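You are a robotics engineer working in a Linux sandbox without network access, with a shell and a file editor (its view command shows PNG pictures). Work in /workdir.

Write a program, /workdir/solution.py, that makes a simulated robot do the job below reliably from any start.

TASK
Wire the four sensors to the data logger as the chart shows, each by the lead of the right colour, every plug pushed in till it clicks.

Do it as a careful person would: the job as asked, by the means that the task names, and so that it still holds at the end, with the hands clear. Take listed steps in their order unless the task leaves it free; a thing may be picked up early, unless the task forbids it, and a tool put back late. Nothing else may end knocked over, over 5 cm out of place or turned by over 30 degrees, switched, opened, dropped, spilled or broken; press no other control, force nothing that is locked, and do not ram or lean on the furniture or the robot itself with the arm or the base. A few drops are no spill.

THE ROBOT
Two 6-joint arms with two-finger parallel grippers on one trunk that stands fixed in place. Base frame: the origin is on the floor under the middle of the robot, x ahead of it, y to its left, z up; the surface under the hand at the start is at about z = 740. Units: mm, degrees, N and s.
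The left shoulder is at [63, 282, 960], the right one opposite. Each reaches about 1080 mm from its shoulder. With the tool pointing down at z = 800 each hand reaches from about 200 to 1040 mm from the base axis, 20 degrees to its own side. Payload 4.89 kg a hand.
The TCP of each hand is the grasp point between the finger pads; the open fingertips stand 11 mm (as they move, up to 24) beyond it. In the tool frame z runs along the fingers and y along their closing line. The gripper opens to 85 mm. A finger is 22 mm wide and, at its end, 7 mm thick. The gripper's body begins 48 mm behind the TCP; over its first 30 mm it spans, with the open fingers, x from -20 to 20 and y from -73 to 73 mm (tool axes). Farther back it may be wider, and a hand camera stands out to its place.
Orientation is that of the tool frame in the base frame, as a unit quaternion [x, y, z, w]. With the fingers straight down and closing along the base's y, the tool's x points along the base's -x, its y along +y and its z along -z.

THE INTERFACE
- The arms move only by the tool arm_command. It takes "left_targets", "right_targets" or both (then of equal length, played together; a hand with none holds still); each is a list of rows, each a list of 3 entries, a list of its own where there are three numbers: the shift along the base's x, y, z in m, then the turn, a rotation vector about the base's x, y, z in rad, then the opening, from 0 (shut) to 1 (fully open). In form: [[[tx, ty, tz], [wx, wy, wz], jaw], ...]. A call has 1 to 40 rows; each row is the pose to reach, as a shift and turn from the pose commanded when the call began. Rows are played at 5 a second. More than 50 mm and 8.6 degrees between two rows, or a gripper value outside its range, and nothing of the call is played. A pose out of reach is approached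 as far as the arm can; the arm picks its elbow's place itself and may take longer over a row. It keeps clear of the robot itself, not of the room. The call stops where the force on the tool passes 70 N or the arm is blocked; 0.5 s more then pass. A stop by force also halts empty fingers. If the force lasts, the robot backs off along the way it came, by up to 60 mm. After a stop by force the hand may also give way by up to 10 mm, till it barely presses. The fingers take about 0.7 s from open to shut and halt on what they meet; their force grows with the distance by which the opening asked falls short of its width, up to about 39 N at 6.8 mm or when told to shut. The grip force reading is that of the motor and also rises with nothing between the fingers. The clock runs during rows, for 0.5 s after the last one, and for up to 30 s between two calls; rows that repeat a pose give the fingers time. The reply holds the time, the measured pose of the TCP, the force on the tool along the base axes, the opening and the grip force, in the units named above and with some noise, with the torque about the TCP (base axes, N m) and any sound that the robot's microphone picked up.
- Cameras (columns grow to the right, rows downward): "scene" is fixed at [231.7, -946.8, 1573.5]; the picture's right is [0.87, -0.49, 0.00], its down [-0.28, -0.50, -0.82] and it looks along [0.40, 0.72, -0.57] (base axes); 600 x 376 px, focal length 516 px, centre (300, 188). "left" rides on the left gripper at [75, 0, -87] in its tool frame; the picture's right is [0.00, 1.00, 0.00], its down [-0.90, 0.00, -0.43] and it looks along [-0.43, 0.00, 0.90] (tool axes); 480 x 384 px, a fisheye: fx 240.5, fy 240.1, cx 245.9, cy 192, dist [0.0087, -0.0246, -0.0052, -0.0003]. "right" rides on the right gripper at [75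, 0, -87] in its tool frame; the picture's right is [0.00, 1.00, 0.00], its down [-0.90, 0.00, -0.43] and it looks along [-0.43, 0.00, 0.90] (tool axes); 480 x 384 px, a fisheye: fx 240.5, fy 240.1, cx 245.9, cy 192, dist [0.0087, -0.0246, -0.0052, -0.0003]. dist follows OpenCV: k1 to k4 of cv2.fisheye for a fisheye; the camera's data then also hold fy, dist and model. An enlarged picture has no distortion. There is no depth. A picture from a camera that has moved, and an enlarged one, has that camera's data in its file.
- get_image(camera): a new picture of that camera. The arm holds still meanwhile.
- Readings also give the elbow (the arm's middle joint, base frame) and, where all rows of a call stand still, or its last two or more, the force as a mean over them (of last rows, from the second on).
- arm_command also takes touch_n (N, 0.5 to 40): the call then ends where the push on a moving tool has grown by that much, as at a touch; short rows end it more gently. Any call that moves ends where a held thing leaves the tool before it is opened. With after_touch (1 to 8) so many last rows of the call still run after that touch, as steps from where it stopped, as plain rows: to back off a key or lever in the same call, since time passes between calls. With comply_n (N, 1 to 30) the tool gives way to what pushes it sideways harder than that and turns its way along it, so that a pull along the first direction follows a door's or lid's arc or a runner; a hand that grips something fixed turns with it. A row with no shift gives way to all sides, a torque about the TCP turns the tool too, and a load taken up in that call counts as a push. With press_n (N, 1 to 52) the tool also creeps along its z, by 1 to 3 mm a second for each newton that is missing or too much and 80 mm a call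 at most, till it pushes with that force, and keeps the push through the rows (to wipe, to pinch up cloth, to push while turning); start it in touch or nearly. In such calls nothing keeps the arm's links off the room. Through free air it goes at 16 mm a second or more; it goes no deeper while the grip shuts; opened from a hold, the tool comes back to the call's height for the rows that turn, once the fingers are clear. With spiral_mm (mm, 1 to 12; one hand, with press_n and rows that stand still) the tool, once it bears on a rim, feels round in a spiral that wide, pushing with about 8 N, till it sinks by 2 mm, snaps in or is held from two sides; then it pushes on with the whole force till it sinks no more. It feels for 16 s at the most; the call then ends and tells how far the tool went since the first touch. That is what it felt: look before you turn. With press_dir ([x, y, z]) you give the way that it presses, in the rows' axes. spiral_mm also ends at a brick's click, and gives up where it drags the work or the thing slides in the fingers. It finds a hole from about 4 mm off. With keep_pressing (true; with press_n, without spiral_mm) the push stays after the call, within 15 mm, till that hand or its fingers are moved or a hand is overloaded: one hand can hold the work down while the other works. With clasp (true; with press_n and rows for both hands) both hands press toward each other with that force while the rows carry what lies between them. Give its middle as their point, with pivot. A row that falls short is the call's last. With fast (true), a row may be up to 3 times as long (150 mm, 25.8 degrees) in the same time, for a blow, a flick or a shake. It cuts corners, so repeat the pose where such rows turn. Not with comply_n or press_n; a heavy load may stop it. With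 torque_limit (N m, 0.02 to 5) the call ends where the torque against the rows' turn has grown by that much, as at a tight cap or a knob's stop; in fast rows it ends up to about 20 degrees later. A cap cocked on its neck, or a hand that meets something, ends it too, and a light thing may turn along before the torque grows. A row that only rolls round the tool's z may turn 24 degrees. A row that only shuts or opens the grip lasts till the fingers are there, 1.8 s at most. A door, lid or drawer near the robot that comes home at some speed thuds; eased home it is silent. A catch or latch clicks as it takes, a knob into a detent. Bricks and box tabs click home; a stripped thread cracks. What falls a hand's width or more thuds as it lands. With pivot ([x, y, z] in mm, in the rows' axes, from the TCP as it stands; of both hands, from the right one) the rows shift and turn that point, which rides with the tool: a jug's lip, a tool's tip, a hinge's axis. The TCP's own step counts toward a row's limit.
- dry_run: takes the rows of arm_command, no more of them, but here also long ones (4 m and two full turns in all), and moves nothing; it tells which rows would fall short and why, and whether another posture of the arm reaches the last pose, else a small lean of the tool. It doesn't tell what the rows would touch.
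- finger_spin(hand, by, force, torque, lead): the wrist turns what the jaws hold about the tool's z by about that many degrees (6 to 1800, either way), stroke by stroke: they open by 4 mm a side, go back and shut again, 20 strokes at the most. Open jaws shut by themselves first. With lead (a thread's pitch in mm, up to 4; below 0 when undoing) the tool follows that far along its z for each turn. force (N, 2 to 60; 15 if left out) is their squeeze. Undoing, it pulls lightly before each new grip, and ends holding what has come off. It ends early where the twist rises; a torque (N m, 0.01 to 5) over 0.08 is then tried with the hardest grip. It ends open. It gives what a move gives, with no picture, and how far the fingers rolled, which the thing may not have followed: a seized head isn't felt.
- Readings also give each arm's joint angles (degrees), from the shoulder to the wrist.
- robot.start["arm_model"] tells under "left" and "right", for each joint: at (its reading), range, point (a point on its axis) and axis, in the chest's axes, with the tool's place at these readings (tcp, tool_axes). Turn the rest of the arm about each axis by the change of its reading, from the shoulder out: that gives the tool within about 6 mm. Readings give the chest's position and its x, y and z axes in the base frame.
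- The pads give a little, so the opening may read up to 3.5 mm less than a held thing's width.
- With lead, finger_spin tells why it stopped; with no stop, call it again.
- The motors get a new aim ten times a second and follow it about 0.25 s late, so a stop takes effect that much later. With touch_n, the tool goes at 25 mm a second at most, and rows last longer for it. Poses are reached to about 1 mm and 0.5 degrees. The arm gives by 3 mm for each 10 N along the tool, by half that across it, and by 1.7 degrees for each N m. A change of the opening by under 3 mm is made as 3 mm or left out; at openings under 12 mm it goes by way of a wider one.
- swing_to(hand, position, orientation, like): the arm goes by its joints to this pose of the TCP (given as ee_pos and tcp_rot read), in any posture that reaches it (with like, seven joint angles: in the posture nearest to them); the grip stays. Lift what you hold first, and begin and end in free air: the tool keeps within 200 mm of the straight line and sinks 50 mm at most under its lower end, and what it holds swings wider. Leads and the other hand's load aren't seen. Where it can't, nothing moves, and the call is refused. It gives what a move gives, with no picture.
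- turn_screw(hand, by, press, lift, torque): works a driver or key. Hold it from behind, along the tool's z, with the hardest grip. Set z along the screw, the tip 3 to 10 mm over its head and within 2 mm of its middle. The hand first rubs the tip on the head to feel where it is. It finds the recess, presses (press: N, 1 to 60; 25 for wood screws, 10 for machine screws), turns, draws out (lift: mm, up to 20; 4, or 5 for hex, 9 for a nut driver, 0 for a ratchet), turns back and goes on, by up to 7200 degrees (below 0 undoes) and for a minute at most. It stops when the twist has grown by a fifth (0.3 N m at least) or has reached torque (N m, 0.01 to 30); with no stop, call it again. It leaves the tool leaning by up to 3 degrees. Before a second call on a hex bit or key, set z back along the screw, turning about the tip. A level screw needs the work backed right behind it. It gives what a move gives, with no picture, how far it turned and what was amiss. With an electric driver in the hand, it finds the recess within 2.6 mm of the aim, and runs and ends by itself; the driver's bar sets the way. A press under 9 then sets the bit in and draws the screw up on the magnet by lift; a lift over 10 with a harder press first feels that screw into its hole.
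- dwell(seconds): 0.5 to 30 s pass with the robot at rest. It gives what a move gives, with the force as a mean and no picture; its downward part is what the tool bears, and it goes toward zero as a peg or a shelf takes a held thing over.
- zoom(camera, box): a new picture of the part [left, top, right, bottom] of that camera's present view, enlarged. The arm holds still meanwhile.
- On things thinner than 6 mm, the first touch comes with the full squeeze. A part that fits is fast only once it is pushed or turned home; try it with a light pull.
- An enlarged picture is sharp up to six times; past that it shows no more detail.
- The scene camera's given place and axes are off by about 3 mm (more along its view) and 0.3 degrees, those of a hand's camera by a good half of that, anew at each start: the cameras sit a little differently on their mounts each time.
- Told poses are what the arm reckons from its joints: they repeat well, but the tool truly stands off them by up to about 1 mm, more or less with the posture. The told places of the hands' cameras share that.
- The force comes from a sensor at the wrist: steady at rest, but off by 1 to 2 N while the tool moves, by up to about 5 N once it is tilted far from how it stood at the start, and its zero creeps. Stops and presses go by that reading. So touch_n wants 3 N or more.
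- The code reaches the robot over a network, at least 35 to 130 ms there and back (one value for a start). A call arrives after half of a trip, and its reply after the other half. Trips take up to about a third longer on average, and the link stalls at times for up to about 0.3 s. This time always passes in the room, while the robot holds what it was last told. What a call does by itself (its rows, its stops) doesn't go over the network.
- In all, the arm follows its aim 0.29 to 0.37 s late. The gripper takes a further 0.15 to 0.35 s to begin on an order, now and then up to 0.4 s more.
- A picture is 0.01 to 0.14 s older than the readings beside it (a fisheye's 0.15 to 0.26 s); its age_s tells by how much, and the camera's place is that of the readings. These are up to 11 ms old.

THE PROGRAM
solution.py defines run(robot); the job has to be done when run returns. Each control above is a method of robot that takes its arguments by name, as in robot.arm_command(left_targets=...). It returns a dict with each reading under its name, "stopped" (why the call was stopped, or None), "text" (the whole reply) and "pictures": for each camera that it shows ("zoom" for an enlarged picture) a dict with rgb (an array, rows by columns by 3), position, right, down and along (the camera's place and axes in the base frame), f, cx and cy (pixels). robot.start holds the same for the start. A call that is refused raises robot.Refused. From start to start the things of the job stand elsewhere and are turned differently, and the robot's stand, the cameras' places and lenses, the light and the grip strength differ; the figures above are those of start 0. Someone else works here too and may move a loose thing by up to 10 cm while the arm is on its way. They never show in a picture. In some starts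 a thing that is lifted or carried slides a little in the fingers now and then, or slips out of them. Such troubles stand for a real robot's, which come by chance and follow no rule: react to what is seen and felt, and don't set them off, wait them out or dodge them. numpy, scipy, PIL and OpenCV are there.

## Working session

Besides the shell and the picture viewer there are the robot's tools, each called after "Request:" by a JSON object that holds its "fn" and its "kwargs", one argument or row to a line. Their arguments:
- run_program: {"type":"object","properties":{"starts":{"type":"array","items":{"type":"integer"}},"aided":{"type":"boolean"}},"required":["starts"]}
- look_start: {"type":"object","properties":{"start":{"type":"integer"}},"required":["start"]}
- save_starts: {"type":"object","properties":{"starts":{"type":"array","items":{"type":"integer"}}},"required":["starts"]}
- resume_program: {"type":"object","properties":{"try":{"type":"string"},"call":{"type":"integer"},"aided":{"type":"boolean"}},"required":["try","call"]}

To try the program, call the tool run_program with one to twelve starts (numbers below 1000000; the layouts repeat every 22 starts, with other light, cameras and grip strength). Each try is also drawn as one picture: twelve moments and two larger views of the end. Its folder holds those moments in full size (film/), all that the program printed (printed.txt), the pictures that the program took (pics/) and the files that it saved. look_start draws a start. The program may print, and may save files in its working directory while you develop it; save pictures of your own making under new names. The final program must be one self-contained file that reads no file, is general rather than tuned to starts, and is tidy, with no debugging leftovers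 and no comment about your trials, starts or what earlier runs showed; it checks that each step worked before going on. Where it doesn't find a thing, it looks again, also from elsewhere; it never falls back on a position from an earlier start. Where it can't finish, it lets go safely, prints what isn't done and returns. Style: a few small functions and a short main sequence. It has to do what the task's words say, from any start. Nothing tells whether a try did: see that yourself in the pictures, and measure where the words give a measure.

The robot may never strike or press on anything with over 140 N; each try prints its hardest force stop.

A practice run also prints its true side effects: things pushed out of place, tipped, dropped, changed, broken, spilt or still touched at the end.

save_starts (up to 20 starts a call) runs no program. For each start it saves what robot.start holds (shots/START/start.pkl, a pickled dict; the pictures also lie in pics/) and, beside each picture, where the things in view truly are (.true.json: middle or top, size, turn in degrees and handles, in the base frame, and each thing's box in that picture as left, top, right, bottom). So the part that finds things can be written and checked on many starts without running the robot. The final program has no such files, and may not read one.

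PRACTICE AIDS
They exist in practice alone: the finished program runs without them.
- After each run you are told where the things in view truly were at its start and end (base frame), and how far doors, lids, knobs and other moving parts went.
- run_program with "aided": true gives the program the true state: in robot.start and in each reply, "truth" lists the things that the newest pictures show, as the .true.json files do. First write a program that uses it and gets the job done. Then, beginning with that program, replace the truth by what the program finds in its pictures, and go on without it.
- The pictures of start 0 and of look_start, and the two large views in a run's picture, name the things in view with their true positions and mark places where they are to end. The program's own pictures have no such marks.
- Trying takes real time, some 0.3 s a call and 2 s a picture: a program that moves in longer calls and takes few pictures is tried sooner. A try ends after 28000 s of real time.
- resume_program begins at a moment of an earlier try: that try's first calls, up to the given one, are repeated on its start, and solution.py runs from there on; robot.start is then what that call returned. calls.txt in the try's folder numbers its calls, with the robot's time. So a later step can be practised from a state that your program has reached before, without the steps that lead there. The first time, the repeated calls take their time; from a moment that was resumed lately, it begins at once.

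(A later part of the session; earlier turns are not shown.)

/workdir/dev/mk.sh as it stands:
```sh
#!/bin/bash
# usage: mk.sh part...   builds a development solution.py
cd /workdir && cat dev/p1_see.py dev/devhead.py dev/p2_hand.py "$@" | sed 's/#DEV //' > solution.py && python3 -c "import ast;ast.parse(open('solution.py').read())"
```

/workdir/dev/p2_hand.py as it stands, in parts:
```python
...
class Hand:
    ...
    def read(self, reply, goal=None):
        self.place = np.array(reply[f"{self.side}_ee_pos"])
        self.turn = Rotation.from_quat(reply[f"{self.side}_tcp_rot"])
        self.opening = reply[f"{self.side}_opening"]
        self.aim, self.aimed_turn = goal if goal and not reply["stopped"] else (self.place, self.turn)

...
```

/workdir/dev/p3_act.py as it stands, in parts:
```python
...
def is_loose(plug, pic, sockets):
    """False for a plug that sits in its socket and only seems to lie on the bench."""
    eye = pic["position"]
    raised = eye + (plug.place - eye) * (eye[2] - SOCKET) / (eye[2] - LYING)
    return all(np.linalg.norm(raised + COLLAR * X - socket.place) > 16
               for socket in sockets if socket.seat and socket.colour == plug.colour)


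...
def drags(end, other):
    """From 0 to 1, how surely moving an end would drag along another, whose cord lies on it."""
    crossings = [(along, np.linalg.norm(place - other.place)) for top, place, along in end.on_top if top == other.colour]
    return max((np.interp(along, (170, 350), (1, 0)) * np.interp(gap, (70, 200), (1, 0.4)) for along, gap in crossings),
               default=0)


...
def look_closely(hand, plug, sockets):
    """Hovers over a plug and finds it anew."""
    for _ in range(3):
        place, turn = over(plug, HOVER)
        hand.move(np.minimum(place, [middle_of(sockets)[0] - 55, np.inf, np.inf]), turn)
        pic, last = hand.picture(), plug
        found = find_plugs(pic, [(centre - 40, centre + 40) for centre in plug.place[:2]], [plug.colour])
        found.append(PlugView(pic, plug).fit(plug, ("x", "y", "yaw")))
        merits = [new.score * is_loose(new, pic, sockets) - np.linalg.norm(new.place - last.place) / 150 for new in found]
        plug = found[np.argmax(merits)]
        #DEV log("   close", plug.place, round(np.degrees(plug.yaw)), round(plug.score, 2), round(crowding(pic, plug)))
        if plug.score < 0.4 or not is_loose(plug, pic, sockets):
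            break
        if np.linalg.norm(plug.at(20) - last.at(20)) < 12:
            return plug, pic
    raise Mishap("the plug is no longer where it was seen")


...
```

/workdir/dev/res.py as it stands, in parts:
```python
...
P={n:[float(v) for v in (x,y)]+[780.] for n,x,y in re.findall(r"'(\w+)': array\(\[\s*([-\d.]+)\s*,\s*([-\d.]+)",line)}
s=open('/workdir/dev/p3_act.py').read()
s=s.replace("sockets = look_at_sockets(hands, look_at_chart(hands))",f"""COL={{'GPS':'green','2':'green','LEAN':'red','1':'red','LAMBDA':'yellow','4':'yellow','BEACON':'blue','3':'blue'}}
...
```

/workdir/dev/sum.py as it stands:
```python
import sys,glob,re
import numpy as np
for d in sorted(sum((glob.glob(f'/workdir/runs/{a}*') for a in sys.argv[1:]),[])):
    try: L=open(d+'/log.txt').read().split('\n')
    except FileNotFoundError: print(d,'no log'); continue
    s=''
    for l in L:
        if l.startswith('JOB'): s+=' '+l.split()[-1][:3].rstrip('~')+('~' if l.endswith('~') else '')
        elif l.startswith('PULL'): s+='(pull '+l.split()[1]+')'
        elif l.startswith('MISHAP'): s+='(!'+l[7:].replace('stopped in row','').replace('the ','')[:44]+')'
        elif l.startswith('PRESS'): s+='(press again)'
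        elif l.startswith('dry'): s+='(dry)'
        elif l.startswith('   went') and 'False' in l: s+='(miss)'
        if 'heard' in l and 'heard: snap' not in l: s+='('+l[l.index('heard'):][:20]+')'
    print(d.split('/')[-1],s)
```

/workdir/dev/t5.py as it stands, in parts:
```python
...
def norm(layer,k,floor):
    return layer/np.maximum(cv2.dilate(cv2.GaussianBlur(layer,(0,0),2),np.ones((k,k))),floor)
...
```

```bash
cd /workdir && python3 - <<'E'
p='dev/p3_act.py'
s=open(p).read()
a='''    crossings = [(along, np.linalg.norm(place - other.place)) for top, place, along in end.on_top if top == other.colour]
'''
b='''    crossings = [(along, np.linalg.norm(place - other.place))
                 for top, place, along in end.on_top if top == other.colour]
'''
assert a in s; s=s.replace(a,b)
a='''        merits = [new.score * is_loose(new, pic, sockets) - np.linalg.norm(new.place - last.place) / 150 for new in found]
'''
b='''        merits = [new.score * is_loose(new, pic, sockets) - np.linalg.norm(new.place - last.place) / 150
                  for new in found]
'''
assert a in s; s=s.replace(a,b)
open(p,'w').write(s)
E
cat dev/p1_see.py dev/p2_hand.py dev/p3_act.py | grep -v '#DEV ' | awk 'length>120{print NR": "length}'
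dev/mk.sh dev/p3_act.py; cat dev/devhead.py; cat dev/smoke.py; diff dev/p3_v26.py dev/p3_act.py; diff dev/p2_v26.py dev/p2_hand.py; diff dev/p1_v26.py dev/p1_see.py
```

```text
np.set_printoptions(precision=1, suppress=True, linewidth=200)
likeness_log, patch_log = [], []
def log(*a):
    with open("log.txt", "a") as f:
        print(*a, file=f)
SPITE = False
TILTS, LIFTS = [], []
def tilt_test(hand):
    if TILTS:
        t = TILTS.pop(0); log("TILT", t)
        turn = hand.aimed_turn * Rotation.from_euler("Y", np.radians(t[0]))
        pivot = hand.aim + hand.aimed_turn.apply([0, 0, 20.5])
        hand.move(pivot - turn.apply([0, 0, 20.5]) + t[1] * Z, turn)
def height_test(grasp):
    if LIFTS:
        t = LIFTS.pop(0); log("LIFT", t)
        grasp.offset = grasp.offset - grasp.hand.turn.inv().apply([0, t[1], t[0]])
# runs choose/pull_clear on stored survey pictures with a dummy robot
import sys,glob,re; sys.path.insert(0,'/workdir/dev')
from cam import load
exec(open('/workdir/solution.py').read())
LOG=[]
def log(*a): LOG.append(' '.join(str(x) for x in a))
class H:
    def __init__(s,p): s.p=p; s.place=p['position']+[85,0,-80]
    def picture(s): return s.p
def move_both(*a): pass
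class R:
    def __init__(s):
        s.p=np.array([600,0,900.]); s.t=posture(); s.start=s.rep()
    def rep(s): return {'left_ee_pos':s.p.tolist(),'left_tcp_rot':s.t.as_quat(),'left_opening':4.,'stopped':None,'text':'','t':0,'left_force':[0,0,0]}
    def arm_command(s,left_targets,**k):
        a=np.array([r[0] for r in left_targets]); w=np.array([r[1] for r in left_targets]); assert np.isfinite(a).all() and len(a)<=40
        assert np.linalg.norm(np.diff(np.vstack([[0,0,0],a]),axis=0),axis=1).max()<.05
        s.p=s.p+1000*a[-1]; s.t=Rotation.from_rotvec(w[-1])*s.t; return s.rep()
def go(d,k,seated):
    a,b=load(f'{d}/pics/{k:03d}_left.png'),load(f'{d}/pics/{k+1:03d}_right.png'); yc=round((a['position'][1]+b['position'][1])/100)*50; fx=round((a['position'][0]+250-32)/50)*50+32
    sockets=[Socket(nm,c,np.array([fx,yc+y,780.]),seat=nm in seated) for nm,c,y in (('GPS','green',300),('LEAN','red',180),('1','red',60),('2','green',20),('3','blue',-20),('4','yellow',-60),('LAMBDA','yellow',-180),('BEACON','blue',-300))]
    ends=survey([H(a),H(b)],sockets,0); e,s,park=choose(ends,sockets); print(d[-11:],k,'->',s.name,park)
    for e,s in pair_up(ends,sockets).items():
        LOG.clear()
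        for _ in range(3):
            try: pull_clear(Hand(R(),'left'),e,e.plug,s,sockets)
            except Mishap as m: LOG.append('PULL '+str(m))
        print('  ',s.name,e.place[:2].round(),'bare',e.bare,'crowd',round(e.crowding),[re.sub(r'PULL (\w+) .* lag (\S+) to.*',r'\1 \2',l) for l in LOG if l.startswith('PULL')])
S='GPS,LEAN,LAMBDA,BEACON'
for x in sys.argv[1:]:
    d,k,s=(x.split(':')+[S])[:3]; go('/workdir/runs/'+d,int(k),s.split(','))
105c105,106
<                      for plug in find_plugs(pic, area, wanted) if plug.score > least_score and is_loose(plug, pic, sockets)]
---
>                      for plug in find_plugs(pic, area, wanted)
>                      if plug.score > least_score and is_loose(plug, pic, sockets)]
138,139c139,142
<     return max((np.interp(along, (170, 350), (1, 0)) * np.interp(np.linalg.norm(crossing - other.place), (70, 200), (1, 0.4))
<                 for top, crossing, along in end.on_top if top == other.colour), default=0)
---
>     crossings = [(along, np.linalg.norm(place - other.place))
>                  for top, place, along in end.on_top if top == other.colour]
>     return max((np.interp(along, (170, 350), (1, 0)) * np.interp(gap, (70, 200), (1, 0.4)) for along, gap in crossings),
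>                default=0)
156c159,160
<     places = grid(end.place * Y + socket.place * X + BENCH * Z, X, Y, np.arange(-280, -70, 2.0), np.arange(-190, 190, 2.0))
---
>     origin = np.array([socket.place[0], end.place[1], BENCH])
>     places = grid(origin, X, Y, np.arange(-280, -70, 2.0), np.arange(-190, 190, 2.0))
160,161c164,165
<     cost = np.linalg.norm(places - end.place, axis=1) / 5 + np.abs(places[:, 1] - home.place[1]) / 7 - np.minimum(room, 40)
<     cost += np.maximum(np.abs(socket.place[0] - 165 - places[:, 0]) - 70, 0)
---
>     cost = np.linalg.norm(places - end.place, axis=1) / 5 - np.minimum(room, 40)
>     cost += np.abs(places[:, 1] - home.place[1]) / 7 + np.maximum(np.abs(origin[0] - 165 - places[:, 0]) - 70, 0)
179,180c183,184
<         movable = end.bare > 60 and len(socket.pulls) + socket.misses < 2 and all(drags(end, other) < 0.4 for other in jobs)
<         if hindered and movable:
---
>         movable = end.bare > 60 and all(drags(end, other) < 0.4 for other in jobs)
>         if hindered and movable and len(socket.pulls) + socket.misses < 2:
194,195c198,199
<     harm = {end: sum(max(5 * drags(end, other), 2.5 * covers(end, socket, other.place)) for other in jobs if other is not end)
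<             for end, socket in jobs.items()}
---
>     harm = {end: sum(max(5 * drags(end, other), 2.5 * covers(end, socket, other.place))
>                      for other in jobs if other is not end) for end, socket in jobs.items()}
210,211c214,215
<     too_early = waiting(socket, sockets) or any(covers(parked, socket, other.place) > 0.4 for other in jobs if other is not parked)
<     return parked, socket, too_early
---
>     buries = any(covers(parked, socket, other.place) > 0.4 for other in jobs if other is not parked)
>     return parked, socket, buries or waiting(socket, sockets) > 0
263c267,269
<         plug = max(found, key=lambda new: new.score * is_loose(new, pic, sockets) - np.linalg.norm(new.place - last.place) / 150)
---
>         merits = [new.score * is_loose(new, pic, sockets) - np.linalg.norm(new.place - last.place) / 150
>                   for new in found]
>         plug = found[np.argmax(merits)]
280,281c286,289
< def shed_cords(hand, face):
<     """Lets go and moves toward the boxes, so that a cord that has caught round a finger slackens and falls off."""
---
> def let_go(hand, face):
>     """Sets down what the hand holds, then moves toward the boxes, so that a cord caught round a finger falls off."""
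>     if hand.holds() and hand.aim[2] > TOUCH + 15:
>         hand.feel((TOUCH + 1 - hand.aim[2]) * Z, 5, step=4.0)
299c307,308
<         return Plug(self.colour, self.hand.place + offset - GRIP * axis, np.arctan2(axis[1], axis[0]), np.arcsin(axis[2]))
---
>         yaw, pitch = np.arctan2(axis[1], axis[0]), np.arcsin(axis[2])
>         return Plug(self.colour, self.hand.place + offset - GRIP * axis, yaw, pitch)
302c311
<         """The hand's pose that brings the gripped part to a point, facing the boxes and, if asked, with the plug level."""
---
>         """The hand's pose that brings the gripped part to a point, facing the boxes and, if asked, level."""
335,337c344,347
< def put_back(hand, spot):
<     """Lays down what the hand may still hold."""
<     if hand.opening > 2:
---
> def take_back(hand, face, spot):
>     """Backs away from the boxes, and brings a plug that the hand still holds over a spot."""
>     hand.feel(np.clip(face - 60 - hand.aim[0], -45, -1) * X, 25, step=5.0)
>     if hand.holds():
340d349
<         hand.feel((TOUCH + 1 - hand.aim[2]) * Z, 5, step=4.0)
354c363
<     if hand.opening < 1.5:
---
>     if not hand.holds():
383,384c392,394
<     """Lifts away a plug that lies on top, and draws out one that lies underneath. Each try takes it at another place."""
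<     grips = [(grip, lag) for grip, lag in end.grips() if has_room(grip, sockets) and grip.place[0] > socket.place[0] - 320]
---
>     """Lifts away a plug that lies on top, or draws out one that lies underneath; each time by another grip."""
>     nearest = socket.place[0] - 320
>     grips = [(grip, lag) for grip, lag in end.grips() if has_room(grip, sockets) and grip.place[0] > nearest]
434c444,445
<             heard += hand.command(*grasp.pose(np.append(grasp.plug().at(GRIP)[:2], SOCKET), level=True), step=2.0)["text"]
---
>             gripped = np.append(grasp.plug().at(GRIP)[:2], SOCKET)
>             heard += hand.command(*grasp.pose(gripped, level=True), step=2.0)["text"]
474c485
<     """Takes a plug to its socket. If it won't go in, lays it down at the spot."""
---
>     """Takes a plug to its socket. If it won't go in, takes it back to the spot."""
480,481c491
<         hand.feel(np.clip(socket.place[0] - 60 - hand.aim[0], -45, -1) * X, 25, step=5.0)
<         put_back(hand, spot)
---
>         take_back(hand, socket.place[0], spot)
500c510
<             shed_cords(hand, socket.place[0])
---
>             let_go(hand, socket.place[0])
30c30,31
<         return [((place - self.aim) / 1000).tolist(), (turn * self.aimed_turn.inv()).as_rotvec().tolist(), self.jaw / 85]
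---
>         shift, swing = (place - self.aim) / 1000, (turn * self.aimed_turn.inv()).as_rotvec()
>         return [shift.tolist(), swing.tolist(), self.jaw / 85]
63a65,67
> 
>     def holds(self):
>         return self.jaw == 0 and self.opening > 1.5
295a296
>         light /= np.percentile(np.nan_to_num(light, nan=1), 85)
299c300
<         self.dark = np.nan_to_num(np.clip(2.4 - 3 * light / np.percentile(np.nan_to_num(light, nan=1), 85), 0, 1)) * (1 - self.seen)
---
>         self.dark = np.nan_to_num(np.clip(2.4 - 3 * light, 0, 1)) * (1 - self.seen)
333,334c334,336
<             d = dict.fromkeys(("x", "y", "z", "yaw", "pitch"), 0.0) | dict(zip(freedoms, steps))
<             return Plug(plug.colour, plug.place + [d["x"], d["y"], d["z"]], plug.yaw + d["yaw"] / 20, plug.pitch + d["pitch"] / 20)
---
>             given = dict(zip(freedoms, steps))
>             x, y, z, yaw, pitch = (given.get(name, 0.0) for name in ("x", "y", "z", "yaw", "pitch"))
>             return Plug(plug.colour, plug.place + [x, y, z], plug.yaw + yaw / 20, plug.pitch + pitch / 20)
351c353
<     fits = []
---
>     yaws, fits = np.radians(np.arange(-180, 180, 10)), []
353c355
<         guess = max((Plug(colour, blob + ahead * heading(yaw), yaw) for yaw in np.radians(np.arange(-180, 180, 10))), key=view.score)
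---
>         guess = max((Plug(colour, blob + ahead * heading(yaw), yaw) for yaw in yaws), key=view.score)
```

```bash
cd /workdir && python3 dev/smoke.py 022_start111:10: 
```

```text
22_start111 10 -> GPS False
   LEAN [720. -17.] bare inf crowd 0 ['lift 5.0', 'lift 39', 'lift 63']
   1 [ 709. -162.] bare inf crowd 33 ['lift 5.0', 'cord 147', 'lift 5.0']
   4 [ 732. -118.] bare 207 crowd 0 ['lift 5.0', 'lift 39', 'lift 63']
   LAMBDA [ 741. -255.] bare 300 crowd 0 ['lift 5.0', 'lift 39', 'lift 63']
   GPS [764. 280.] bare inf crowd 0 ['lift 5.0', 'lift 39', 'lift 63']
   2 [777. 142.] bare inf crowd 0 ['lift 5.0', 'lift 39', 'lift 63']
   3 [ 782. -214.] bare 276 crowd 0 ['lift 5.0', 'lift 39', 'lift 63']
   BEACON [ 717. -338.] bare 231 crowd 0 ['lift 5.0', 'lift 39', 'lift 63']
```

Request:
{"fn": "run_program", "kwargs": {
  "starts": [506,510,515,516,517,519,520,522,523,525,526,527]
}}

```text
start 506: the program ran to its end; ended at 461 s after 277 calls; force stops 0; side effects: none; picture: runs/027_start506/film.png
truly, at the start (base frame, mm): green lead middle [574.0, 156.0, 742.0]; green plug middle [684.0, 269.0, 747.0], turned -67.0 degrees; green plug middle [717.0, 149.0, 747.0], turned -63.0 degrees; red lead middle [617.0, 45.0, 745.0]; red plug middle [761.0, 75.0, 747.0], turned -101.0 degrees; red plug middle [743.0, -31.0, 747.0], turned -98.0 degrees; yellow lead middle [664.0, -41.0, 743.0]; yellow plug middle [817.0, -23.0, 747.0], turned -111.0 degrees; yellow plug middle [767.0, -154.0, 747.0], turned -110.0 degrees; blue lead middle [623.0, -273.0, 743.0]; blue plug middle [768.0, -223.0, 747.0], turned -98.0 degrees; blue plug middle [748.0, -362.0, 747.0], turned -98.0 degrees
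truly, at the end (base frame, mm): green lead middle [747.0, 157.0, 759.0]; green plug middle [869.0, 300.0, 780.0], turned -90.0 degrees; green plug middle [869.0, 20.0, 780.0], turned -90.0 degrees; red lead middle [762.0, 135.0, 758.0]; red plug middle [869.0, 60.0, 780.0], turned -91.0 degrees; red plug middle [869.0, 180.0, 780.0], turned -90.0 degrees; yellow lead middle [735.0, -114.0, 757.0]; yellow plug middle [869.0, -60.0, 780.0], turned -90.0 degrees; yellow plug middle [869.0, -180.0, 780.0], turned -90.0 degrees; blue lead middle [747.0, -161.0, 761.0]; blue plug middle [869.0, -20.0, 780.0], turned -90.0 degrees; blue plug middle [869.0, -300.0, 780.0], turned -90.0 degrees
All eight plugs are in.

start 510: the program ran to its end; ended at 471 s after 267 calls; force stops 0; side effects: none; picture: runs/027_start510/film.png
truly, at the start (base frame, mm): green lead middle [555.0, 245.0, 741.0]; green plug middle [687.0, 324.0, 747.0], turned -86.0 degrees; green plug middle [694.0, 184.0, 747.0], turned -86.0 degrees; red lead middle [635.0, 183.0, 744.0]; red plug middle [788.0, 204.0, 747.0], turned -110.0 degrees; red plug middle [741.0, 72.0, 747.0], turned -109.0 degrees; yellow lead middle [682.0, 94.0, 743.0]; yellow plug middle [834.0, 74.0, 747.0], turned -125.0 degrees; yellow plug middle [753.0, -41.0, 747.0], turned -125.0 degrees; blue lead middle [649.0, -233.0, 743.0]; blue plug middle [785.0, -162.0, 747.0], turned -90.0 degrees; blue plug middle [786.0, -302.0, 747.0], turned -90.0 degrees
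truly, at the end (base frame, mm): green lead middle [748.0, 210.0, 762.0]; green plug middle [869.0, 350.0, 780.0], turned -90.0 degrees; green plug middle [869.0, 70.0, 780.0], turned -90.0 degrees; red lead middle [734.0, 172.0, 757.0]; red plug middle [869.0, 230.0, 780.0], turned -90.0 degrees; red plug middle [869.0, 110.0, 780.0], turned -90.0 degrees; yellow lead middle [735.0, -74.0, 757.0]; yellow plug middle [869.0, -10.0, 780.0], turned -90.0 degrees; yellow plug middle [869.0, -130.0, 780.0], turned -90.0 degrees; blue lead middle [747.0, -111.0, 761.0]; blue plug middle [869.0, 30.0, 780.0], turned -90.0 degrees; blue plug middle [869.0, -250.0, 780.0], turned -90.0 degrees
All eight plugs are in.

start 515: the program ran to its end; ended at 449 s after 263 calls; force stops 0; side effects: none; picture: runs/027_start515/film.png
truly, at the start (base frame, mm): green lead middle [609.0, 272.0, 744.0]; green plug middle [763.0, 277.0, 747.0], turned -119.0 degrees; green plug middle [693.0, 135.0, 747.0], turned -119.0 degrees; red lead middle [590.0, 127.0, 743.0]; red plug middle [718.0, 223.0, 747.0], turned -81.0 degrees; red plug middle [730.0, 81.0, 747.0], turned -81.0 degrees; yellow lead middle [604.0, -85.0, 743.0]; yellow plug middle [714.0, 22.0, 747.0], turned -73.0 degrees; yellow plug middle [755.0, -111.0, 747.0], turned -73.0 degrees; blue lead middle [496.0, -211.0, 737.0]; blue plug middle [630.0, -132.0, 748.0], turned -84.0 degrees; blue plug middle [633.0, -277.0, 747.0], turned -89.0 degrees
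truly, at the end (base frame, mm): green lead middle [697.0, 211.0, 762.0]; green plug middle [819.0, 350.0, 780.0], turned -90.0 degrees; green plug middle [819.0, 70.0, 780.0], turned -90.0 degrees; red lead middle [684.0, 164.0, 757.0]; red plug middle [819.0, 230.0, 780.0], turned -90.0 degrees; red plug middle [819.0, 110.0, 780.0], turned -90.0 degrees; yellow lead middle [684.0, -65.0, 757.0]; yellow plug middle [819.0, -10.0, 780.0], turned -90.0 degrees; yellow plug middle [819.0, -130.0, 780.0], turned -90.0 degrees; blue lead middle [697.0, -111.0, 761.0]; blue plug middle [819.0, 30.0, 780.0], turned -90.0 degrees; blue plug middle [819.0, -250.0, 780.0], turned -90.0 degrees; wiring chart middle [1064.0, -80.0, 873.0], turned -100.0 degrees
All eight plugs are in.

start 516: the program ran to its end; ended at 520 s after 296 calls; force stops 0; side effects: none; picture: runs/027_start516/film.png
truly, at the start (base frame, mm): green lead middle [637.0, 300.0, 744.0]; green plug middle [753.0, 403.0, 747.0], turned -76.0 degrees; green plug middle [785.0, 269.0, 747.0], turned -77.0 degrees; red lead middle [636.0, 177.0, 745.0]; red plug middle [798.0, 165.0, 747.0], turned -118.0 degrees; red plug middle [706.0, 43.0, 747.0], turned -122.0 degrees; yellow lead middle [656.0, 31.0, 743.0]; yellow plug middle [794.0, 98.0, 747.0], turned -95.0 degrees; yellow plug middle [790.0, -46.0, 747.0], turned -94.0 degrees; blue lead middle [588.0, -225.0, 742.0]; blue plug middle [715.0, -140.0, 747.0], turned -84.0 degrees; blue plug middle [731.0, -279.0, 747.0], turned -84.0 degrees
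truly, at the end (base frame, mm): green lead middle [747.0, 210.0, 761.0]; green plug middle [869.0, 350.0, 780.0], turned -90.0 degrees; green plug middle [869.0, 70.0, 780.0], turned -90.0 degrees; red lead middle [735.0, 174.0, 757.0]; red plug middle [869.0, 230.0, 780.0], turned -90.0 degrees; red plug middle [869.0, 110.0, 780.0], turned -90.0 degrees; yellow lead middle [734.0, -67.0, 757.0]; yellow plug middle [869.0, -10.0, 780.0], turned -90.0 degrees; yellow plug middle [869.0, -130.0, 780.0], turned -90.0 degrees; blue lead middle [747.0, -111.0, 761.0]; blue plug middle [869.0, 30.0, 780.0], turned -90.0 degrees; blue plug middle [869.0, -250.0, 780.0], turned -90.0 degrees
All eight plugs are in.

start 517: the program ran to its end; ended at 423 s after 245 calls; force stops 0; side effects: none; picture: runs/027_start517/film.png
truly, at the start (base frame, mm): green lead middle [634.0, 348.0, 743.0]; green plug middle [786.0, 330.0, 747.0], turned -124.0 degrees; green plug middle [708.0, 213.0, 747.0], turned -124.0 degrees; red lead middle [607.0, -9.0, 744.0]; red plug middle [639.0, 127.0, 747.0], turned -48.0 degrees; red plug middle [774.0, 36.0, 747.0], turned -61.0 degrees; yellow lead middle [599.0, -33.0, 743.0]; yellow plug middle [755.0, -44.0, 747.0], turned -123.0 degrees; yellow plug middle [679.0, -163.0, 747.0], turned -121.0 degrees; blue lead middle [585.0, -279.0, 743.0]; blue plug middle [728.0, -224.0, 747.0], turned -96.0 degrees; blue plug middle [713.0, -363.0, 747.0], turned -96.0 degrees
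truly, at the end (base frame, mm): green lead middle [697.0, 161.0, 759.0]; green plug middle [819.0, 300.0, 780.0], turned -90.0 degrees; green plug middle [819.0, 20.0, 780.0], turned -90.0 degrees; red lead middle [696.0, 84.0, 758.0]; red plug middle [819.0, 180.0, 780.0], turned -90.0 degrees; red plug middle [819.0, 60.0, 780.0], turned -90.0 degrees; yellow lead middle [694.0, -84.0, 757.0]; yellow plug middle [819.0, -60.0, 780.0], turned -90.0 degrees; yellow plug middle [819.0, -180.0, 780.0], turned -90.0 degrees; blue lead middle [697.0, -159.0, 760.0]; blue plug middle [819.0, -20.0, 780.0], turned -90.0 degrees; blue plug middle [819.0, -300.0, 780.0], turned -90.0 degrees
All eight plugs are in.

start 519: the program ran to its end; ended at 395 s after 247 calls; force stops 0; side effects: none; picture: runs/027_start519/film.png
truly, at the start (base frame, mm): green lead middle [507.0, 258.0, 739.0]; green plug middle [642.0, 329.0, 747.0], turned -90.0 degrees; green plug middle [645.0, 189.0, 747.0], turned -90.0 degrees; red lead middle [641.0, 219.0, 743.0]; red plug middle [794.0, 228.0, 747.0], turned -114.0 degrees; red plug middle [737.0, 100.0, 747.0], turned -114.0 degrees; yellow lead middle [614.0, -85.0, 744.0]; yellow plug middle [724.0, 24.0, 747.0], turned -73.0 degrees; yellow plug middle [764.0, -111.0, 747.0], turned -67.0 degrees; blue lead middle [618.0, -62.0, 745.0]; blue plug middle [766.0, -62.0, 747.0], turned -116.0 degrees; blue plug middle [712.0, -188.0, 747.0], turned -116.0 degrees
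truly, at the end (base frame, mm): green lead middle [697.0, 211.0, 762.0]; green plug middle [819.0, 350.0, 780.0], turned -90.0 degrees; green plug middle [819.0, 70.0, 780.0], turned -90.0 degrees; red lead middle [684.0, 174.0, 757.0]; red plug middle [819.0, 230.0, 780.0], turned -90.0 degrees; red plug middle [819.0, 110.0, 780.0], turned -90.0 degrees; yellow lead middle [684.0, -69.0, 758.0]; yellow plug middle [819.0, -10.0, 780.0], turned -90.0 degrees; yellow plug middle [819.0, -130.0, 780.0], turned -90.0 degrees; blue lead middle [697.0, -110.0, 759.0]; blue plug middle [819.0, 30.0, 780.0], turned -90.0 degrees; blue plug middle [819.0, -250.0, 780.0], turned -90.0 degrees
All eight plugs are in.

start 520: the program ran to its end; ended at 430 s after 259 calls; force stops 0; side effects: none; picture: runs/027_start520/film.png
truly, at the start (base frame, mm): green lead middle [641.0, 191.0, 744.0]; green plug middle [749.0, 303.0, 747.0], turned -69.0 degrees; green plug middle [790.0, 171.0, 747.0], turned -72.0 degrees; red lead middle [642.0, 251.0, 744.0]; red plug middle [795.0, 239.0, 747.0], turned -121.0 degrees; red plug middle [723.0, 119.0, 747.0], turned -124.0 degrees; yellow lead middle [608.0, 48.0, 744.0]; yellow plug middle [758.0, 17.0, 747.0], turned -129.0 degrees; yellow plug middle [669.0, -92.0, 747.0], turned -129.0 degrees; blue lead middle [624.0, -310.0, 743.0]; blue plug middle [731.0, -201.0, 747.0], turned -72.0 degrees; blue plug middle [776.0, -333.0, 747.0], turned -71.0 degrees
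truly, at the end (base frame, mm): green lead middle [697.0, 211.0, 761.0]; green plug middle [819.0, 350.0, 780.0], turned -90.0 degrees; green plug middle [819.0, 70.0, 780.0], turned -90.0 degrees; red lead middle [684.0, 168.0, 757.0]; red plug middle [819.0, 230.0, 780.0], turned -90.0 degrees; red plug middle [819.0, 110.0, 780.0], turned -90.0 degrees; yellow lead middle [685.0, -58.0, 756.0]; yellow plug middle [819.0, -10.0, 779.0], turned -91.0 degrees; yellow plug middle [819.0, -130.0, 780.0], turned -91.0 degrees; blue lead middle [697.0, -112.0, 761.0]; blue plug middle [819.0, 30.0, 780.0], turned -90.0 degrees; blue plug middle [819.0, -250.0, 780.0], turned -90.0 degrees
All eight plugs are in.

start 522: the program ran to its end; ended at 436 s after 264 calls; force stops 0; side effects: none; picture: runs/027_start522/film.png
truly, at the start (base frame, mm): green lead middle [682.0, 352.0, 743.0]; green plug middle [828.0, 410.0, 747.0], turned -91.0 degrees; green plug middle [809.0, 281.0, 747.0], turned -91.0 degrees; red lead middle [663.0, 222.0, 745.0]; red plug middle [811.0, 186.0, 747.0], turned -126.0 degrees; red plug middle [732.0, 87.0, 747.0], turned -130.0 degrees; yellow lead middle [673.0, 90.0, 744.0]; yellow plug middle [819.0, 116.0, 747.0], turned -109.0 degrees; yellow plug middle [787.0, -21.0, 747.0], turned -111.0 degrees; blue lead middle [710.0, -229.0, 743.0]; blue plug middle [838.0, -145.0, 747.0], turned -84.0 degrees; blue plug middle [853.0, -284.0, 747.0], turned -84.0 degrees
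truly, at the end (base frame, mm): green lead middle [747.0, 211.0, 762.0]; green plug middle [869.0, 350.0, 780.0], turned -90.0 degrees; green plug middle [869.0, 70.0, 780.0], turned -90.0 degrees; red lead middle [734.0, 174.0, 757.0]; red plug middle [869.0, 230.0, 780.0], turned -90.0 degrees; red plug middle [869.0, 110.0, 780.0], turned -90.0 degrees; yellow lead middle [735.0, -65.0, 757.0]; yellow plug middle [869.0, -10.0, 780.0], turned -90.0 degrees; yellow plug middle [869.0, -130.0, 780.0], turned -90.0 degrees; blue lead middle [747.0, -111.0, 761.0]; blue plug middle [869.0, 30.0, 780.0], turned -90.0 degrees; blue plug middle [869.0, -250.0, 780.0], turned -90.0 degrees
All eight plugs are in.

start 523: the program ran to its end; ended at 475 s after 263 calls; force stops 0; side effects: none; picture: runs/027_start523/film.png
truly, at the start (base frame, mm): green lead middle [581.0, 192.0, 742.0]; green plug middle [697.0, 292.0, 747.0], turned -76.0 degrees; green plug middle [730.0, 156.0, 747.0], turned -76.0 degrees; red lead middle [634.0, -116.0, 743.0]; red plug middle [723.0, -4.0, 747.0], turned -73.0 degrees; red plug middle [799.0, -130.0, 747.0], turned -69.0 degrees; yellow lead middle [618.0, -140.0, 744.0]; yellow plug middle [755.0, -76.0, 747.0], turned -88.0 degrees; yellow plug middle [754.0, -202.0, 747.0], turned -90.0 degrees; blue lead middle [653.0, -312.0, 743.0]; blue plug middle [801.0, -274.0, 747.0], turned -103.0 degrees; blue plug middle [771.0, -410.0, 747.0], turned -103.0 degrees
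truly, at the end (base frame, mm): green lead middle [747.0, 111.0, 762.0]; green plug middle [869.0, 250.0, 780.0], turned -90.0 degrees; green plug middle [869.0, -30.0, 780.0], turned -90.0 degrees; red lead middle [734.0, 69.0, 757.0]; red plug middle [869.0, 130.0, 780.0], turned -90.0 degrees; red plug middle [869.0, 10.0, 780.0], turned -90.0 degrees; yellow lead middle [735.0, -174.0, 757.0]; yellow plug middle [869.0, -110.0, 780.0], turned -90.0 degrees; yellow plug middle [869.0, -230.0, 780.0], turned -90.0 degrees; blue lead middle [747.0, -211.0, 761.0]; blue plug middle [869.0, -70.0, 780.0], turned -90.0 degrees; blue plug middle [869.0, -350.0, 780.0], turned -90.0 degrees
All eight plugs are in.

start 525: the program ran to its end; ended at 414 s after 246 calls; force stops 0; side effects: none; picture: runs/027_start525/film.png
truly, at the start (base frame, mm): green lead middle [534.0, 171.0, 742.0]; green plug middle [660.0, 258.0, 747.0], turned -82.0 degrees; green plug middle [678.0, 119.0, 747.0], turned -82.0 degrees; red lead middle [642.0, -100.0, 743.0]; red plug middle [777.0, -32.0, 747.0], turned -89.0 degrees; red plug middle [780.0, -172.0, 747.0], turned -88.0 degrees; yellow lead middle [611.0, -218.0, 745.0]; yellow plug middle [737.0, -133.0, 747.0], turned -87.0 degrees; yellow plug middle [756.0, -273.0, 747.0], turned -82.0 degrees; blue lead middle [555.0, -341.0, 743.0]; blue plug middle [640.0, -213.0, 747.0], turned -59.0 degrees; blue plug middle [708.0, -335.0, 747.0], turned -60.0 degrees
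truly, at the end (base frame, mm): green lead middle [697.0, 61.0, 762.0]; green plug middle [819.0, 200.0, 780.0], turned -90.0 degrees; green plug middle [819.0, -80.0, 780.0], turned -90.0 degrees; red lead middle [684.0, 24.0, 757.0]; red plug middle [819.0, 80.0, 780.0], turned -90.0 degrees; red plug middle [819.0, -40.0, 780.0], turned -90.0 degrees; yellow lead middle [684.0, -215.0, 758.0]; yellow plug middle [819.0, -160.0, 780.0], turned -90.0 degrees; yellow plug middle [819.0, -280.0, 780.0], turned -90.0 degrees; blue lead middle [697.0, -260.0, 759.0]; blue plug middle [819.0, -120.0, 780.0], turned -90.0 degrees; blue plug middle [819.0, -400.0, 780.0], turned -90.0 degrees
All eight plugs are in.

start 526: the program ran to its end; ended at 421 s after 247 calls; force stops 0; side effects: none; picture: runs/027_start526/film.png
truly, at the start (base frame, mm): green lead middle [688.0, 73.0, 743.0]; green plug middle [788.0, 184.0, 747.0], turned -67.0 degrees; green plug middle [844.0, 56.0, 747.0], turned -66.0 degrees; red lead middle [603.0, -77.0, 744.0]; red plug middle [733.0, 3.0, 747.0], turned -85.0 degrees; red plug middle [745.0, -136.0, 747.0], turned -88.0 degrees; yellow lead middle [643.0, -169.0, 743.0]; yellow plug middle [745.0, -54.0, 747.0], turned -69.0 degrees; yellow plug middle [796.0, -185.0, 747.0], turned -69.0 degrees; blue lead middle [679.0, -407.0, 743.0]; blue plug middle [799.0, -310.0, 747.0], turned -78.0 degrees; blue plug middle [827.0, -447.0, 747.0], turned -78.0 degrees
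truly, at the end (base frame, mm): green lead middle [748.0, 114.0, 759.0]; green plug middle [869.0, 250.0, 780.0], turned -90.0 degrees; green plug middle [869.0, -30.0, 780.0], turned -90.0 degrees; red lead middle [734.0, 70.0, 758.0]; red plug middle [869.0, 130.0, 780.0], turned -90.0 degrees; red plug middle [869.0, 10.0, 780.0], turned -90.0 degrees; yellow lead middle [737.0, -188.0, 757.0]; yellow plug middle [869.0, -110.0, 780.0], turned -90.0 degrees; yellow plug middle [869.0, -230.0, 780.0], turned -90.0 degrees; blue lead middle [747.0, -207.0, 761.0]; blue plug middle [869.0, -70.0, 780.0], turned -90.0 degrees; blue plug middle [869.0, -350.0, 780.0], turned -90.0 degrees
All eight plugs are in.

start 527: the program ran to its end; ended at 532 s after 301 calls; force stops 0; side effects: none; picture: runs/027_start527/film.png
truly, at the start (base frame, mm): green lead middle [537.0, 179.0, 743.0]; green plug middle [622.0, 307.0, 747.0], turned -60.0 degrees; green plug middle [691.0, 185.0, 747.0], turned -61.0 degrees; red lead middle [650.0, 150.0, 743.0]; red plug middle [785.0, 222.0, 747.0], turned -89.0 degrees; red plug middle [787.0, 82.0, 747.0], turned -89.0 degrees; yellow lead middle [628.0, 7.0, 744.0]; yellow plug middle [713.0, 161.0, 747.0], turned -45.0 degrees; yellow plug middle [767.0, 1.0, 747.0], turned -61.0 degrees; blue lead middle [506.0, -174.0, 739.0]; blue plug middle [600.0, -52.0, 747.0], turned -66.0 degrees; blue plug middle [659.0, -180.0, 747.0], turned -65.0 degrees
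truly, at the end (base frame, mm): green lead middle [697.0, 211.0, 761.0]; green plug middle [819.0, 350.0, 780.0], turned -90.0 degrees; green plug middle [819.0, 70.0, 780.0], turned -90.0 degrees; red lead middle [684.0, 174.0, 757.0]; red plug middle [819.0, 230.0, 780.0], turned -90.0 degrees; red plug middle [819.0, 110.0, 780.0], turned -90.0 degrees; yellow lead middle [702.0, -65.0, 759.0]; yellow plug middle [819.0, -130.0, 780.0], turned -90.0 degrees; yellow plug middle [819.0, -10.0, 780.0], turned -90.0 degrees; blue lead middle [697.0, -111.0, 760.0]; blue plug middle [819.0, 30.0, 780.0], turned -90.0 degrees; blue plug middle [819.0, -250.0, 780.0], turned -90.0 degrees
All eight plugs are in.
```

```bash
cd /workdir && python3 dev/sum.py 027; cp dev/p1_see.py dev/p1_v27.py; cp dev/p2_hand.py dev/p2_v27.py; cp dev/p3_act.py dev/p3_v27.py
```

```text
027_start506  BEA GPS 1~(pull lift) 4 LAM 3 LEA 1 2(pull cord) 2(pull cord) 2
027_start510  LEA BEA GPS 3~(pull lift) LAM 1 4 3 2(pull lift) 2
027_start515  GPS BEA 3~(pull lift) 4 LAM 3 2~(pull lift) 1 LEA 2
027_start516  GPS BEA LAM 1~(pull lift) 4 1 LEA 2(pull cord) 2(pull lift) 2 3(pull cord) 3
027_start517  GPS BEA LEA LAM 4 1(pull lift) 3 1 2
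027_start519  LEA BEA GPS 2~(pull lift) 1 2 LAM 4 3
027_start520  4 BEA LAM 1 3 GPS LEA 2(pull cord) 2(pull cord) 2
027_start522  BEA GPS LEA LAM~(pull lift) 4 1 2 3~(pull lift) LAM 3
027_start523  BEA GPS LAM LEA 4~(pull lift) 1 4 3 2(pull lift) 2
027_start525  LAM LEA BEA GPS 4~(pull lift) 1 2 4 3
027_start526  GPS LEA LAM 1 2 4 3 BEA(pull lift) BEA
027_start527  BEA GPS 2~(pull lift) LEA 4~(pull lift) 1 2 LAM~(pull lift) 3~(pull lift) 4 LAM 3
```

View /workdir/runs/027_start527/film.png

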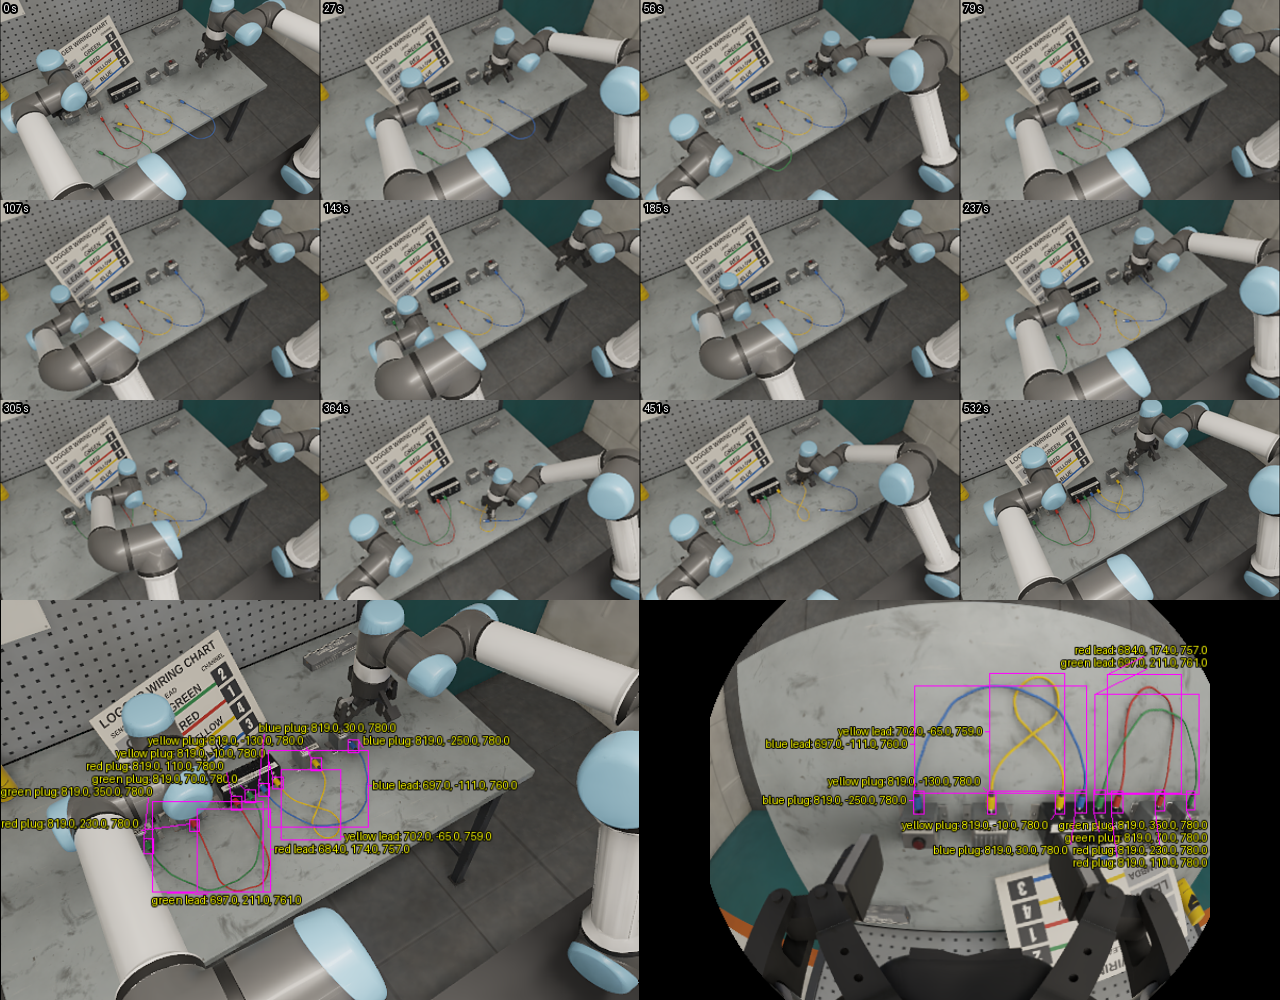

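```bash
cd /workdir && dev/mk.sh dev/p3_act.py && sed -i 's/^TILTS, LIFTS = \[\], \[\]/TILTS, LIFTS = [], [(0, 15), (0, 0), (12, 0), (0, 0), (0, 0), (0, -13)]/' solution.py && grep -n "^TILTS" solution.py
```

```text
442:TILTS, LIFTS = [], [(0, 15), (0, 0), (12, 0), (0, 0), (0, 0), (0, -13)]
```

Request:
{"fn": "run_program", "kwargs": {
  "starts": [507,508,509]
}}

```text
start 507: the program ran to its end; ended at 597 s after 308 calls; force stops 0; side effects: none; picture: runs/028_start507/film.png
truly, at the start (base frame, mm): green lead middle [635.0, 199.0, 743.0]; green plug middle [765.0, 282.0, 747.0], turned -84.0 degrees; green plug middle [778.0, 143.0, 747.0], turned -84.0 degrees; red lead middle [579.0, -82.0, 744.0]; red plug middle [721.0, -20.0, 747.0], turned -92.0 degrees; red plug middle [709.0, -160.0, 747.0], turned -95.0 degrees; yellow lead middle [601.0, -183.0, 744.0]; yellow plug middle [733.0, -115.0, 747.0], turned -87.0 degrees; yellow plug middle [742.0, -254.0, 747.0], turned -95.0 degrees; blue lead middle [622.0, -234.0, 743.0]; blue plug middle [784.0, -212.0, 747.0], turned -110.0 degrees; blue plug middle [718.0, -338.0, 747.0], turned -102.0 degrees
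truly, at the end (base frame, mm): green lead middle [697.0, 58.0, 761.0]; green plug middle [819.0, 200.0, 780.0], turned -90.0 degrees; green plug middle [819.0, -80.0, 780.0], turned -90.0 degrees; red lead middle [684.0, 20.0, 757.0]; red plug middle [819.0, 80.0, 780.0], turned -90.0 degrees; red plug middle [819.0, -40.0, 780.0], turned -90.0 degrees; yellow lead middle [684.0, -221.0, 758.0]; yellow plug middle [819.0, -160.0, 780.0], turned -90.0 degrees; yellow plug middle [819.0, -280.0, 780.0], turned -90.0 degrees; blue lead middle [698.0, -258.0, 759.0]; blue plug middle [819.0, -120.0, 780.0], turned -90.0 degrees; blue plug middle [819.0, -400.0, 780.0], turned -90.0 degrees
All eight plugs are in.

start 508: the program ran to its end; ended at 651 s after 344 calls; force stops 0; side effects: none; picture: runs/028_start508/film.png
truly, at the start (base frame, mm): green lead middle [592.0, 157.0, 743.0]; green plug middle [710.0, 226.0, 747.0], turned -76.0 degrees; green plug middle [744.0, 91.0, 747.0], turned -76.0 degrees; red lead middle [512.0, 47.0, 744.0]; red plug middle [664.0, 72.0, 747.0], turned -108.0 degrees; red plug middle [620.0, -62.0, 747.0], turned -108.0 degrees; yellow lead middle [554.0, -69.0, 743.0]; yellow plug middle [700.0, -22.0, 747.0], turned -99.0 degrees; yellow plug middle [678.0, -160.0, 747.0], turned -99.0 degrees; blue lead middle [533.0, -338.0, 743.0]; blue plug middle [641.0, -229.0, 747.0], turned -72.0 degrees; blue plug middle [685.0, -362.0, 747.0], turned -72.0 degrees
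truly, at the end (base frame, mm): green lead middle [649.0, 173.0, 760.0]; green plug middle [769.0, 300.0, 780.0], turned -90.0 degrees; green plug middle [769.0, 20.0, 780.0], turned -90.0 degrees; red lead middle [634.0, 121.0, 758.0]; red plug middle [769.0, 180.0, 780.0], turned -90.0 degrees; red plug middle [769.0, 60.0, 780.0], turned -90.0 degrees; yellow lead middle [635.0, -123.0, 757.0]; yellow plug middle [769.0, -60.0, 780.0], turned -90.0 degrees; yellow plug middle [769.0, -180.0, 780.0], turned -90.0 degrees; blue lead middle [647.0, -161.0, 761.0]; blue plug middle [769.0, -20.0, 780.0], turned -90.0 degrees; blue plug middle [769.0, -300.0, 780.0], turned -90.0 degrees
All eight plugs are in.

start 509: the program ran to its end; ended at 609 s after 327 calls; force stops 0; side effects: none; picture: runs/028_start509/film.png
truly, at the start (base frame, mm): green lead middle [580.0, 276.0, 743.0]; green plug middle [686.0, 388.0, 747.0], turned -70.0 degrees; green plug middle [733.0, 256.0, 747.0], turned -70.0 degrees; red lead middle [619.0, 99.0, 743.0]; red plug middle [730.0, 203.0, 747.0], turned -74.0 degrees; red plug middle [772.0, 69.0, 747.0], turned -75.0 degrees; yellow lead middle [628.0, 81.0, 744.0]; yellow plug middle [783.0, 136.0, 747.0], turned -92.0 degrees; yellow plug middle [744.0, -4.0, 747.0], turned -95.0 degrees; blue lead middle [637.0, -192.0, 743.0]; blue plug middle [790.0, -177.0, 747.0], turned -112.0 degrees; blue plug middle [738.0, -307.0, 747.0], turned -111.0 degrees
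truly, at the end (base frame, mm): green lead middle [697.0, 211.0, 762.0]; green plug middle [819.0, 350.0, 780.0], turned -90.0 degrees; green plug middle [819.0, 70.0, 780.0], turned -90.0 degrees; red lead middle [684.0, 164.0, 757.0]; red plug middle [819.0, 230.0, 780.0], turned -90.0 degrees; red plug middle [819.0, 110.0, 780.0], turned -90.0 degrees; yellow lead middle [684.0, -66.0, 757.0]; yellow plug middle [819.0, -10.0, 780.0], turned -90.0 degrees; yellow plug middle [819.0, -130.0, 780.0], turned -90.0 degrees; blue lead middle [697.0, -111.0, 761.0]; blue plug middle [819.0, 30.0, 780.0], turned -90.0 degrees; blue plug middle [819.0, -250.0, 780.0], turned -90.0 degrees
All eight plugs are in.
```

```bash
cd /workdir && python3 dev/sum.py 028; grep -n -A22 "LIFT (0, 15)" runs/028_start507/log.txt | cut -c1-330;  grep -n -A22 "LIFT (12, 0)" runs/028_start508/log.txt | cut -c1-330
```

```text
028_start507  GPS(miss)(miss)(!plug did not click) LEA LAM(miss)(miss)(!plug did not click) 1 4 2(miss)(miss)(!plug did not click) LAM 3 BEA 2 GPS
028_start508  GPS(miss)(miss)(!plug did not click) BEA LEA(miss)(miss)(!plug did not click) LAM LEA GPS(miss)(miss)(!plug did not click) 1~(pull lift) 4 3 2~(pull lift) 1 2 GPS
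028_start509  BEA(miss)(miss)(!plug did not click) GPS LAM(miss)(miss)(!plug did not click) 4 BEA LAM(miss)(miss)(!plug did not click) 1 2~(pull lift) LEA 2 LAM 3
54:LIFT (0, 15)
55-  l 60.8 [792.1 215.2 799.7] F [ 0.  -0.7 -0.5] open 14.1  
56-  l 63.4 [801.9 215.3 799.7] F [-4.   0.4 -0.3] open 14.1 {'touch_n': 20} stopped in row 10 (left hand): the force on the tool changed by as much as was asked; the commanded pose now l
57-   went 9.4 False [0.1 0. ]
58-  l 64.6 [801.1 215.5 799.8] F [-0.2  0.6 -0.1] open 14.1  
59-  l 82.0 [802.2 213.6 805.5] F [-7.5  3.3 -0.1] open 14.1 {'press_n': 10, 'spiral_mm': 5, 'press_dir': [1, 0, 0]}  the left tool went since the first touch: [0.0, -1.6, 5.7]
60-   went 9.7 False [-1.6  5.8]
61-  l 84.2 [776.4 212.8 806. ] F [ 0.4  0.3 -0.2] open 14.1 {'touch_n': 25} 
62-  l 85.8 [776.5 212.7 822.7] F [-0.8  0.7 -0.2] open 14.1 {'touch_n': 10} 
63-  l 88.8 [730.6 234.7 822.5] F [ 0.2  0.4 -0.7] open 14.1 {'touch_n': 10} 
64-  l 92.6 [730.6 234.9 767.1] F [0.  0.3 0.5] open 14.1 {'touch_n': 5} 
65-  l 94.2 [730.9 235.2 766.1] F [-0.1 -0.3 -0.1] open 23.5  
66-  l 95.5 [731.  235.3 842.7] F [-0.1  0.7 -0.6] open 23.5  
67-  l 96.9 [776.5 234.8 842.5] F [-0.7 -0.3  0. ] open 23.5  
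68-MISHAP the plug did not click
69-both 98.9 [671.4  88.7 950.6] [ 668.2 -289.7  949.4] 
70-   seen 0 green [776.8 142.3 747. ] 8 0.75 0 []
71-   seen 0 blue [ 717.5 -340.6  747. ] -11 0.72 0 [(np.int64(220), 'yellow'), (np.int64(240), 'yellow')]
72-   seen 0 yellow [ 741.2 -256.7  747. ] -5 0.68 0 [(np.int64(300), 'red')]
73-   seen 0 red [720.1 -19.8 747. ] -2 0.75 0 []
74-   seen 0 green [738.7 234.9 747. ] -3 0.76 0 []
75-   seen 0 blue [ 783.1 -215.2  747. ] -20 0.66 0 [(np.int64(260), 'yellow'), (np.int64(280), 'yellow')]
76-   seen 0 red [ 709.3 -163.1  747. ] -4 0.69 35 []
141:LIFT (12, 0)
142-  l 171.9 [746.4 180.5 811.9] F [-1.   0.1  0.1] open 14.1  
143-  l 174.6 [755.8 179.8 811.7] F [-2.8  0.6  0.9] open 14.1 {'touch_n': 20} stopped in row 10 (left hand): the force on the tool changed by as much as was asked; the commanded pose now l
144-   went 9.4 False [ 0.1 -0.2]
145-  l 175.7 [754.8 179.9 811.6] F [-0.7  0.1  0.3] open 14.1  
146-  l 193.3 [756.  180.7 817.5] F [-9.7  2.8 -0.1] open 14.1 {'press_n': 10, 'spiral_mm': 5, 'press_dir': [1, 0, 0]}  the left tool went since the first touch: [0.0, 0.7, 5.8]
147-   went 9.6 False [1.  5.6]
148-  l 195.7 [725.8 178.5 818.3] F [-0.1  0.   0.8] open 14.1 {'touch_n': 25} 
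149-  l 196.8 [725.9 178.8 823.3] F [-0.5 -0.3  0.4] open 14.1 {'touch_n': 10} 
150-  l 199.9 [679.8 154.1 822.8] F [ 0.3 -0.6  0.1] open 14.1 {'touch_n': 10} 
151-  l 203.6 [680.  154.  766.8] F [-0.7  0.3  1.1] open 14.1 {'touch_n': 5} 
152-  l 205.2 [680.  154.  766.8] F [-0.4  0.2  1.4] open 24.0  
153-  l 206.6 [679.9 154.  843.4] F [0.  0.  0.6] open 24.0  
154-  l 207.9 [725.6 153.7 843. ] F [-0.2 -0.3  1.1] open 24.0  
155-MISHAP the plug did not click
156-both 210.3 [619.1 188.7 951. ] [ 616.  -189.7  949.4] 
157-   seen 0 blue [ 639.1 -228.4  747. ] 12 0.78 0 []
158-   seen 0 red [684.4 156.2 747. ] -3 0.73 0 []
159-   seen 0 yellow [ 675.2 -162.3  747. ] -9 0.72 0 []
160-   seen 0 green [689.9 279.6 747. ] 5 0.75 0 [(np.int64(300), 'red'), (np.int64(320), 'red')]
161-   seen 0 red [621.9 -62.4 747. ] -38 0.75 0 []
162-   seen 0 green [743.2  92.2 747. ] -12 0.72 0 [(np.int64(180), 'red'), (np.int64(200), 'red')]
163-   seen 0 yellow [697.2 -25.5 747. ] -9 0.69 0 [(np.int64(140), 'red'), (np.int64(160), 'red')]
```

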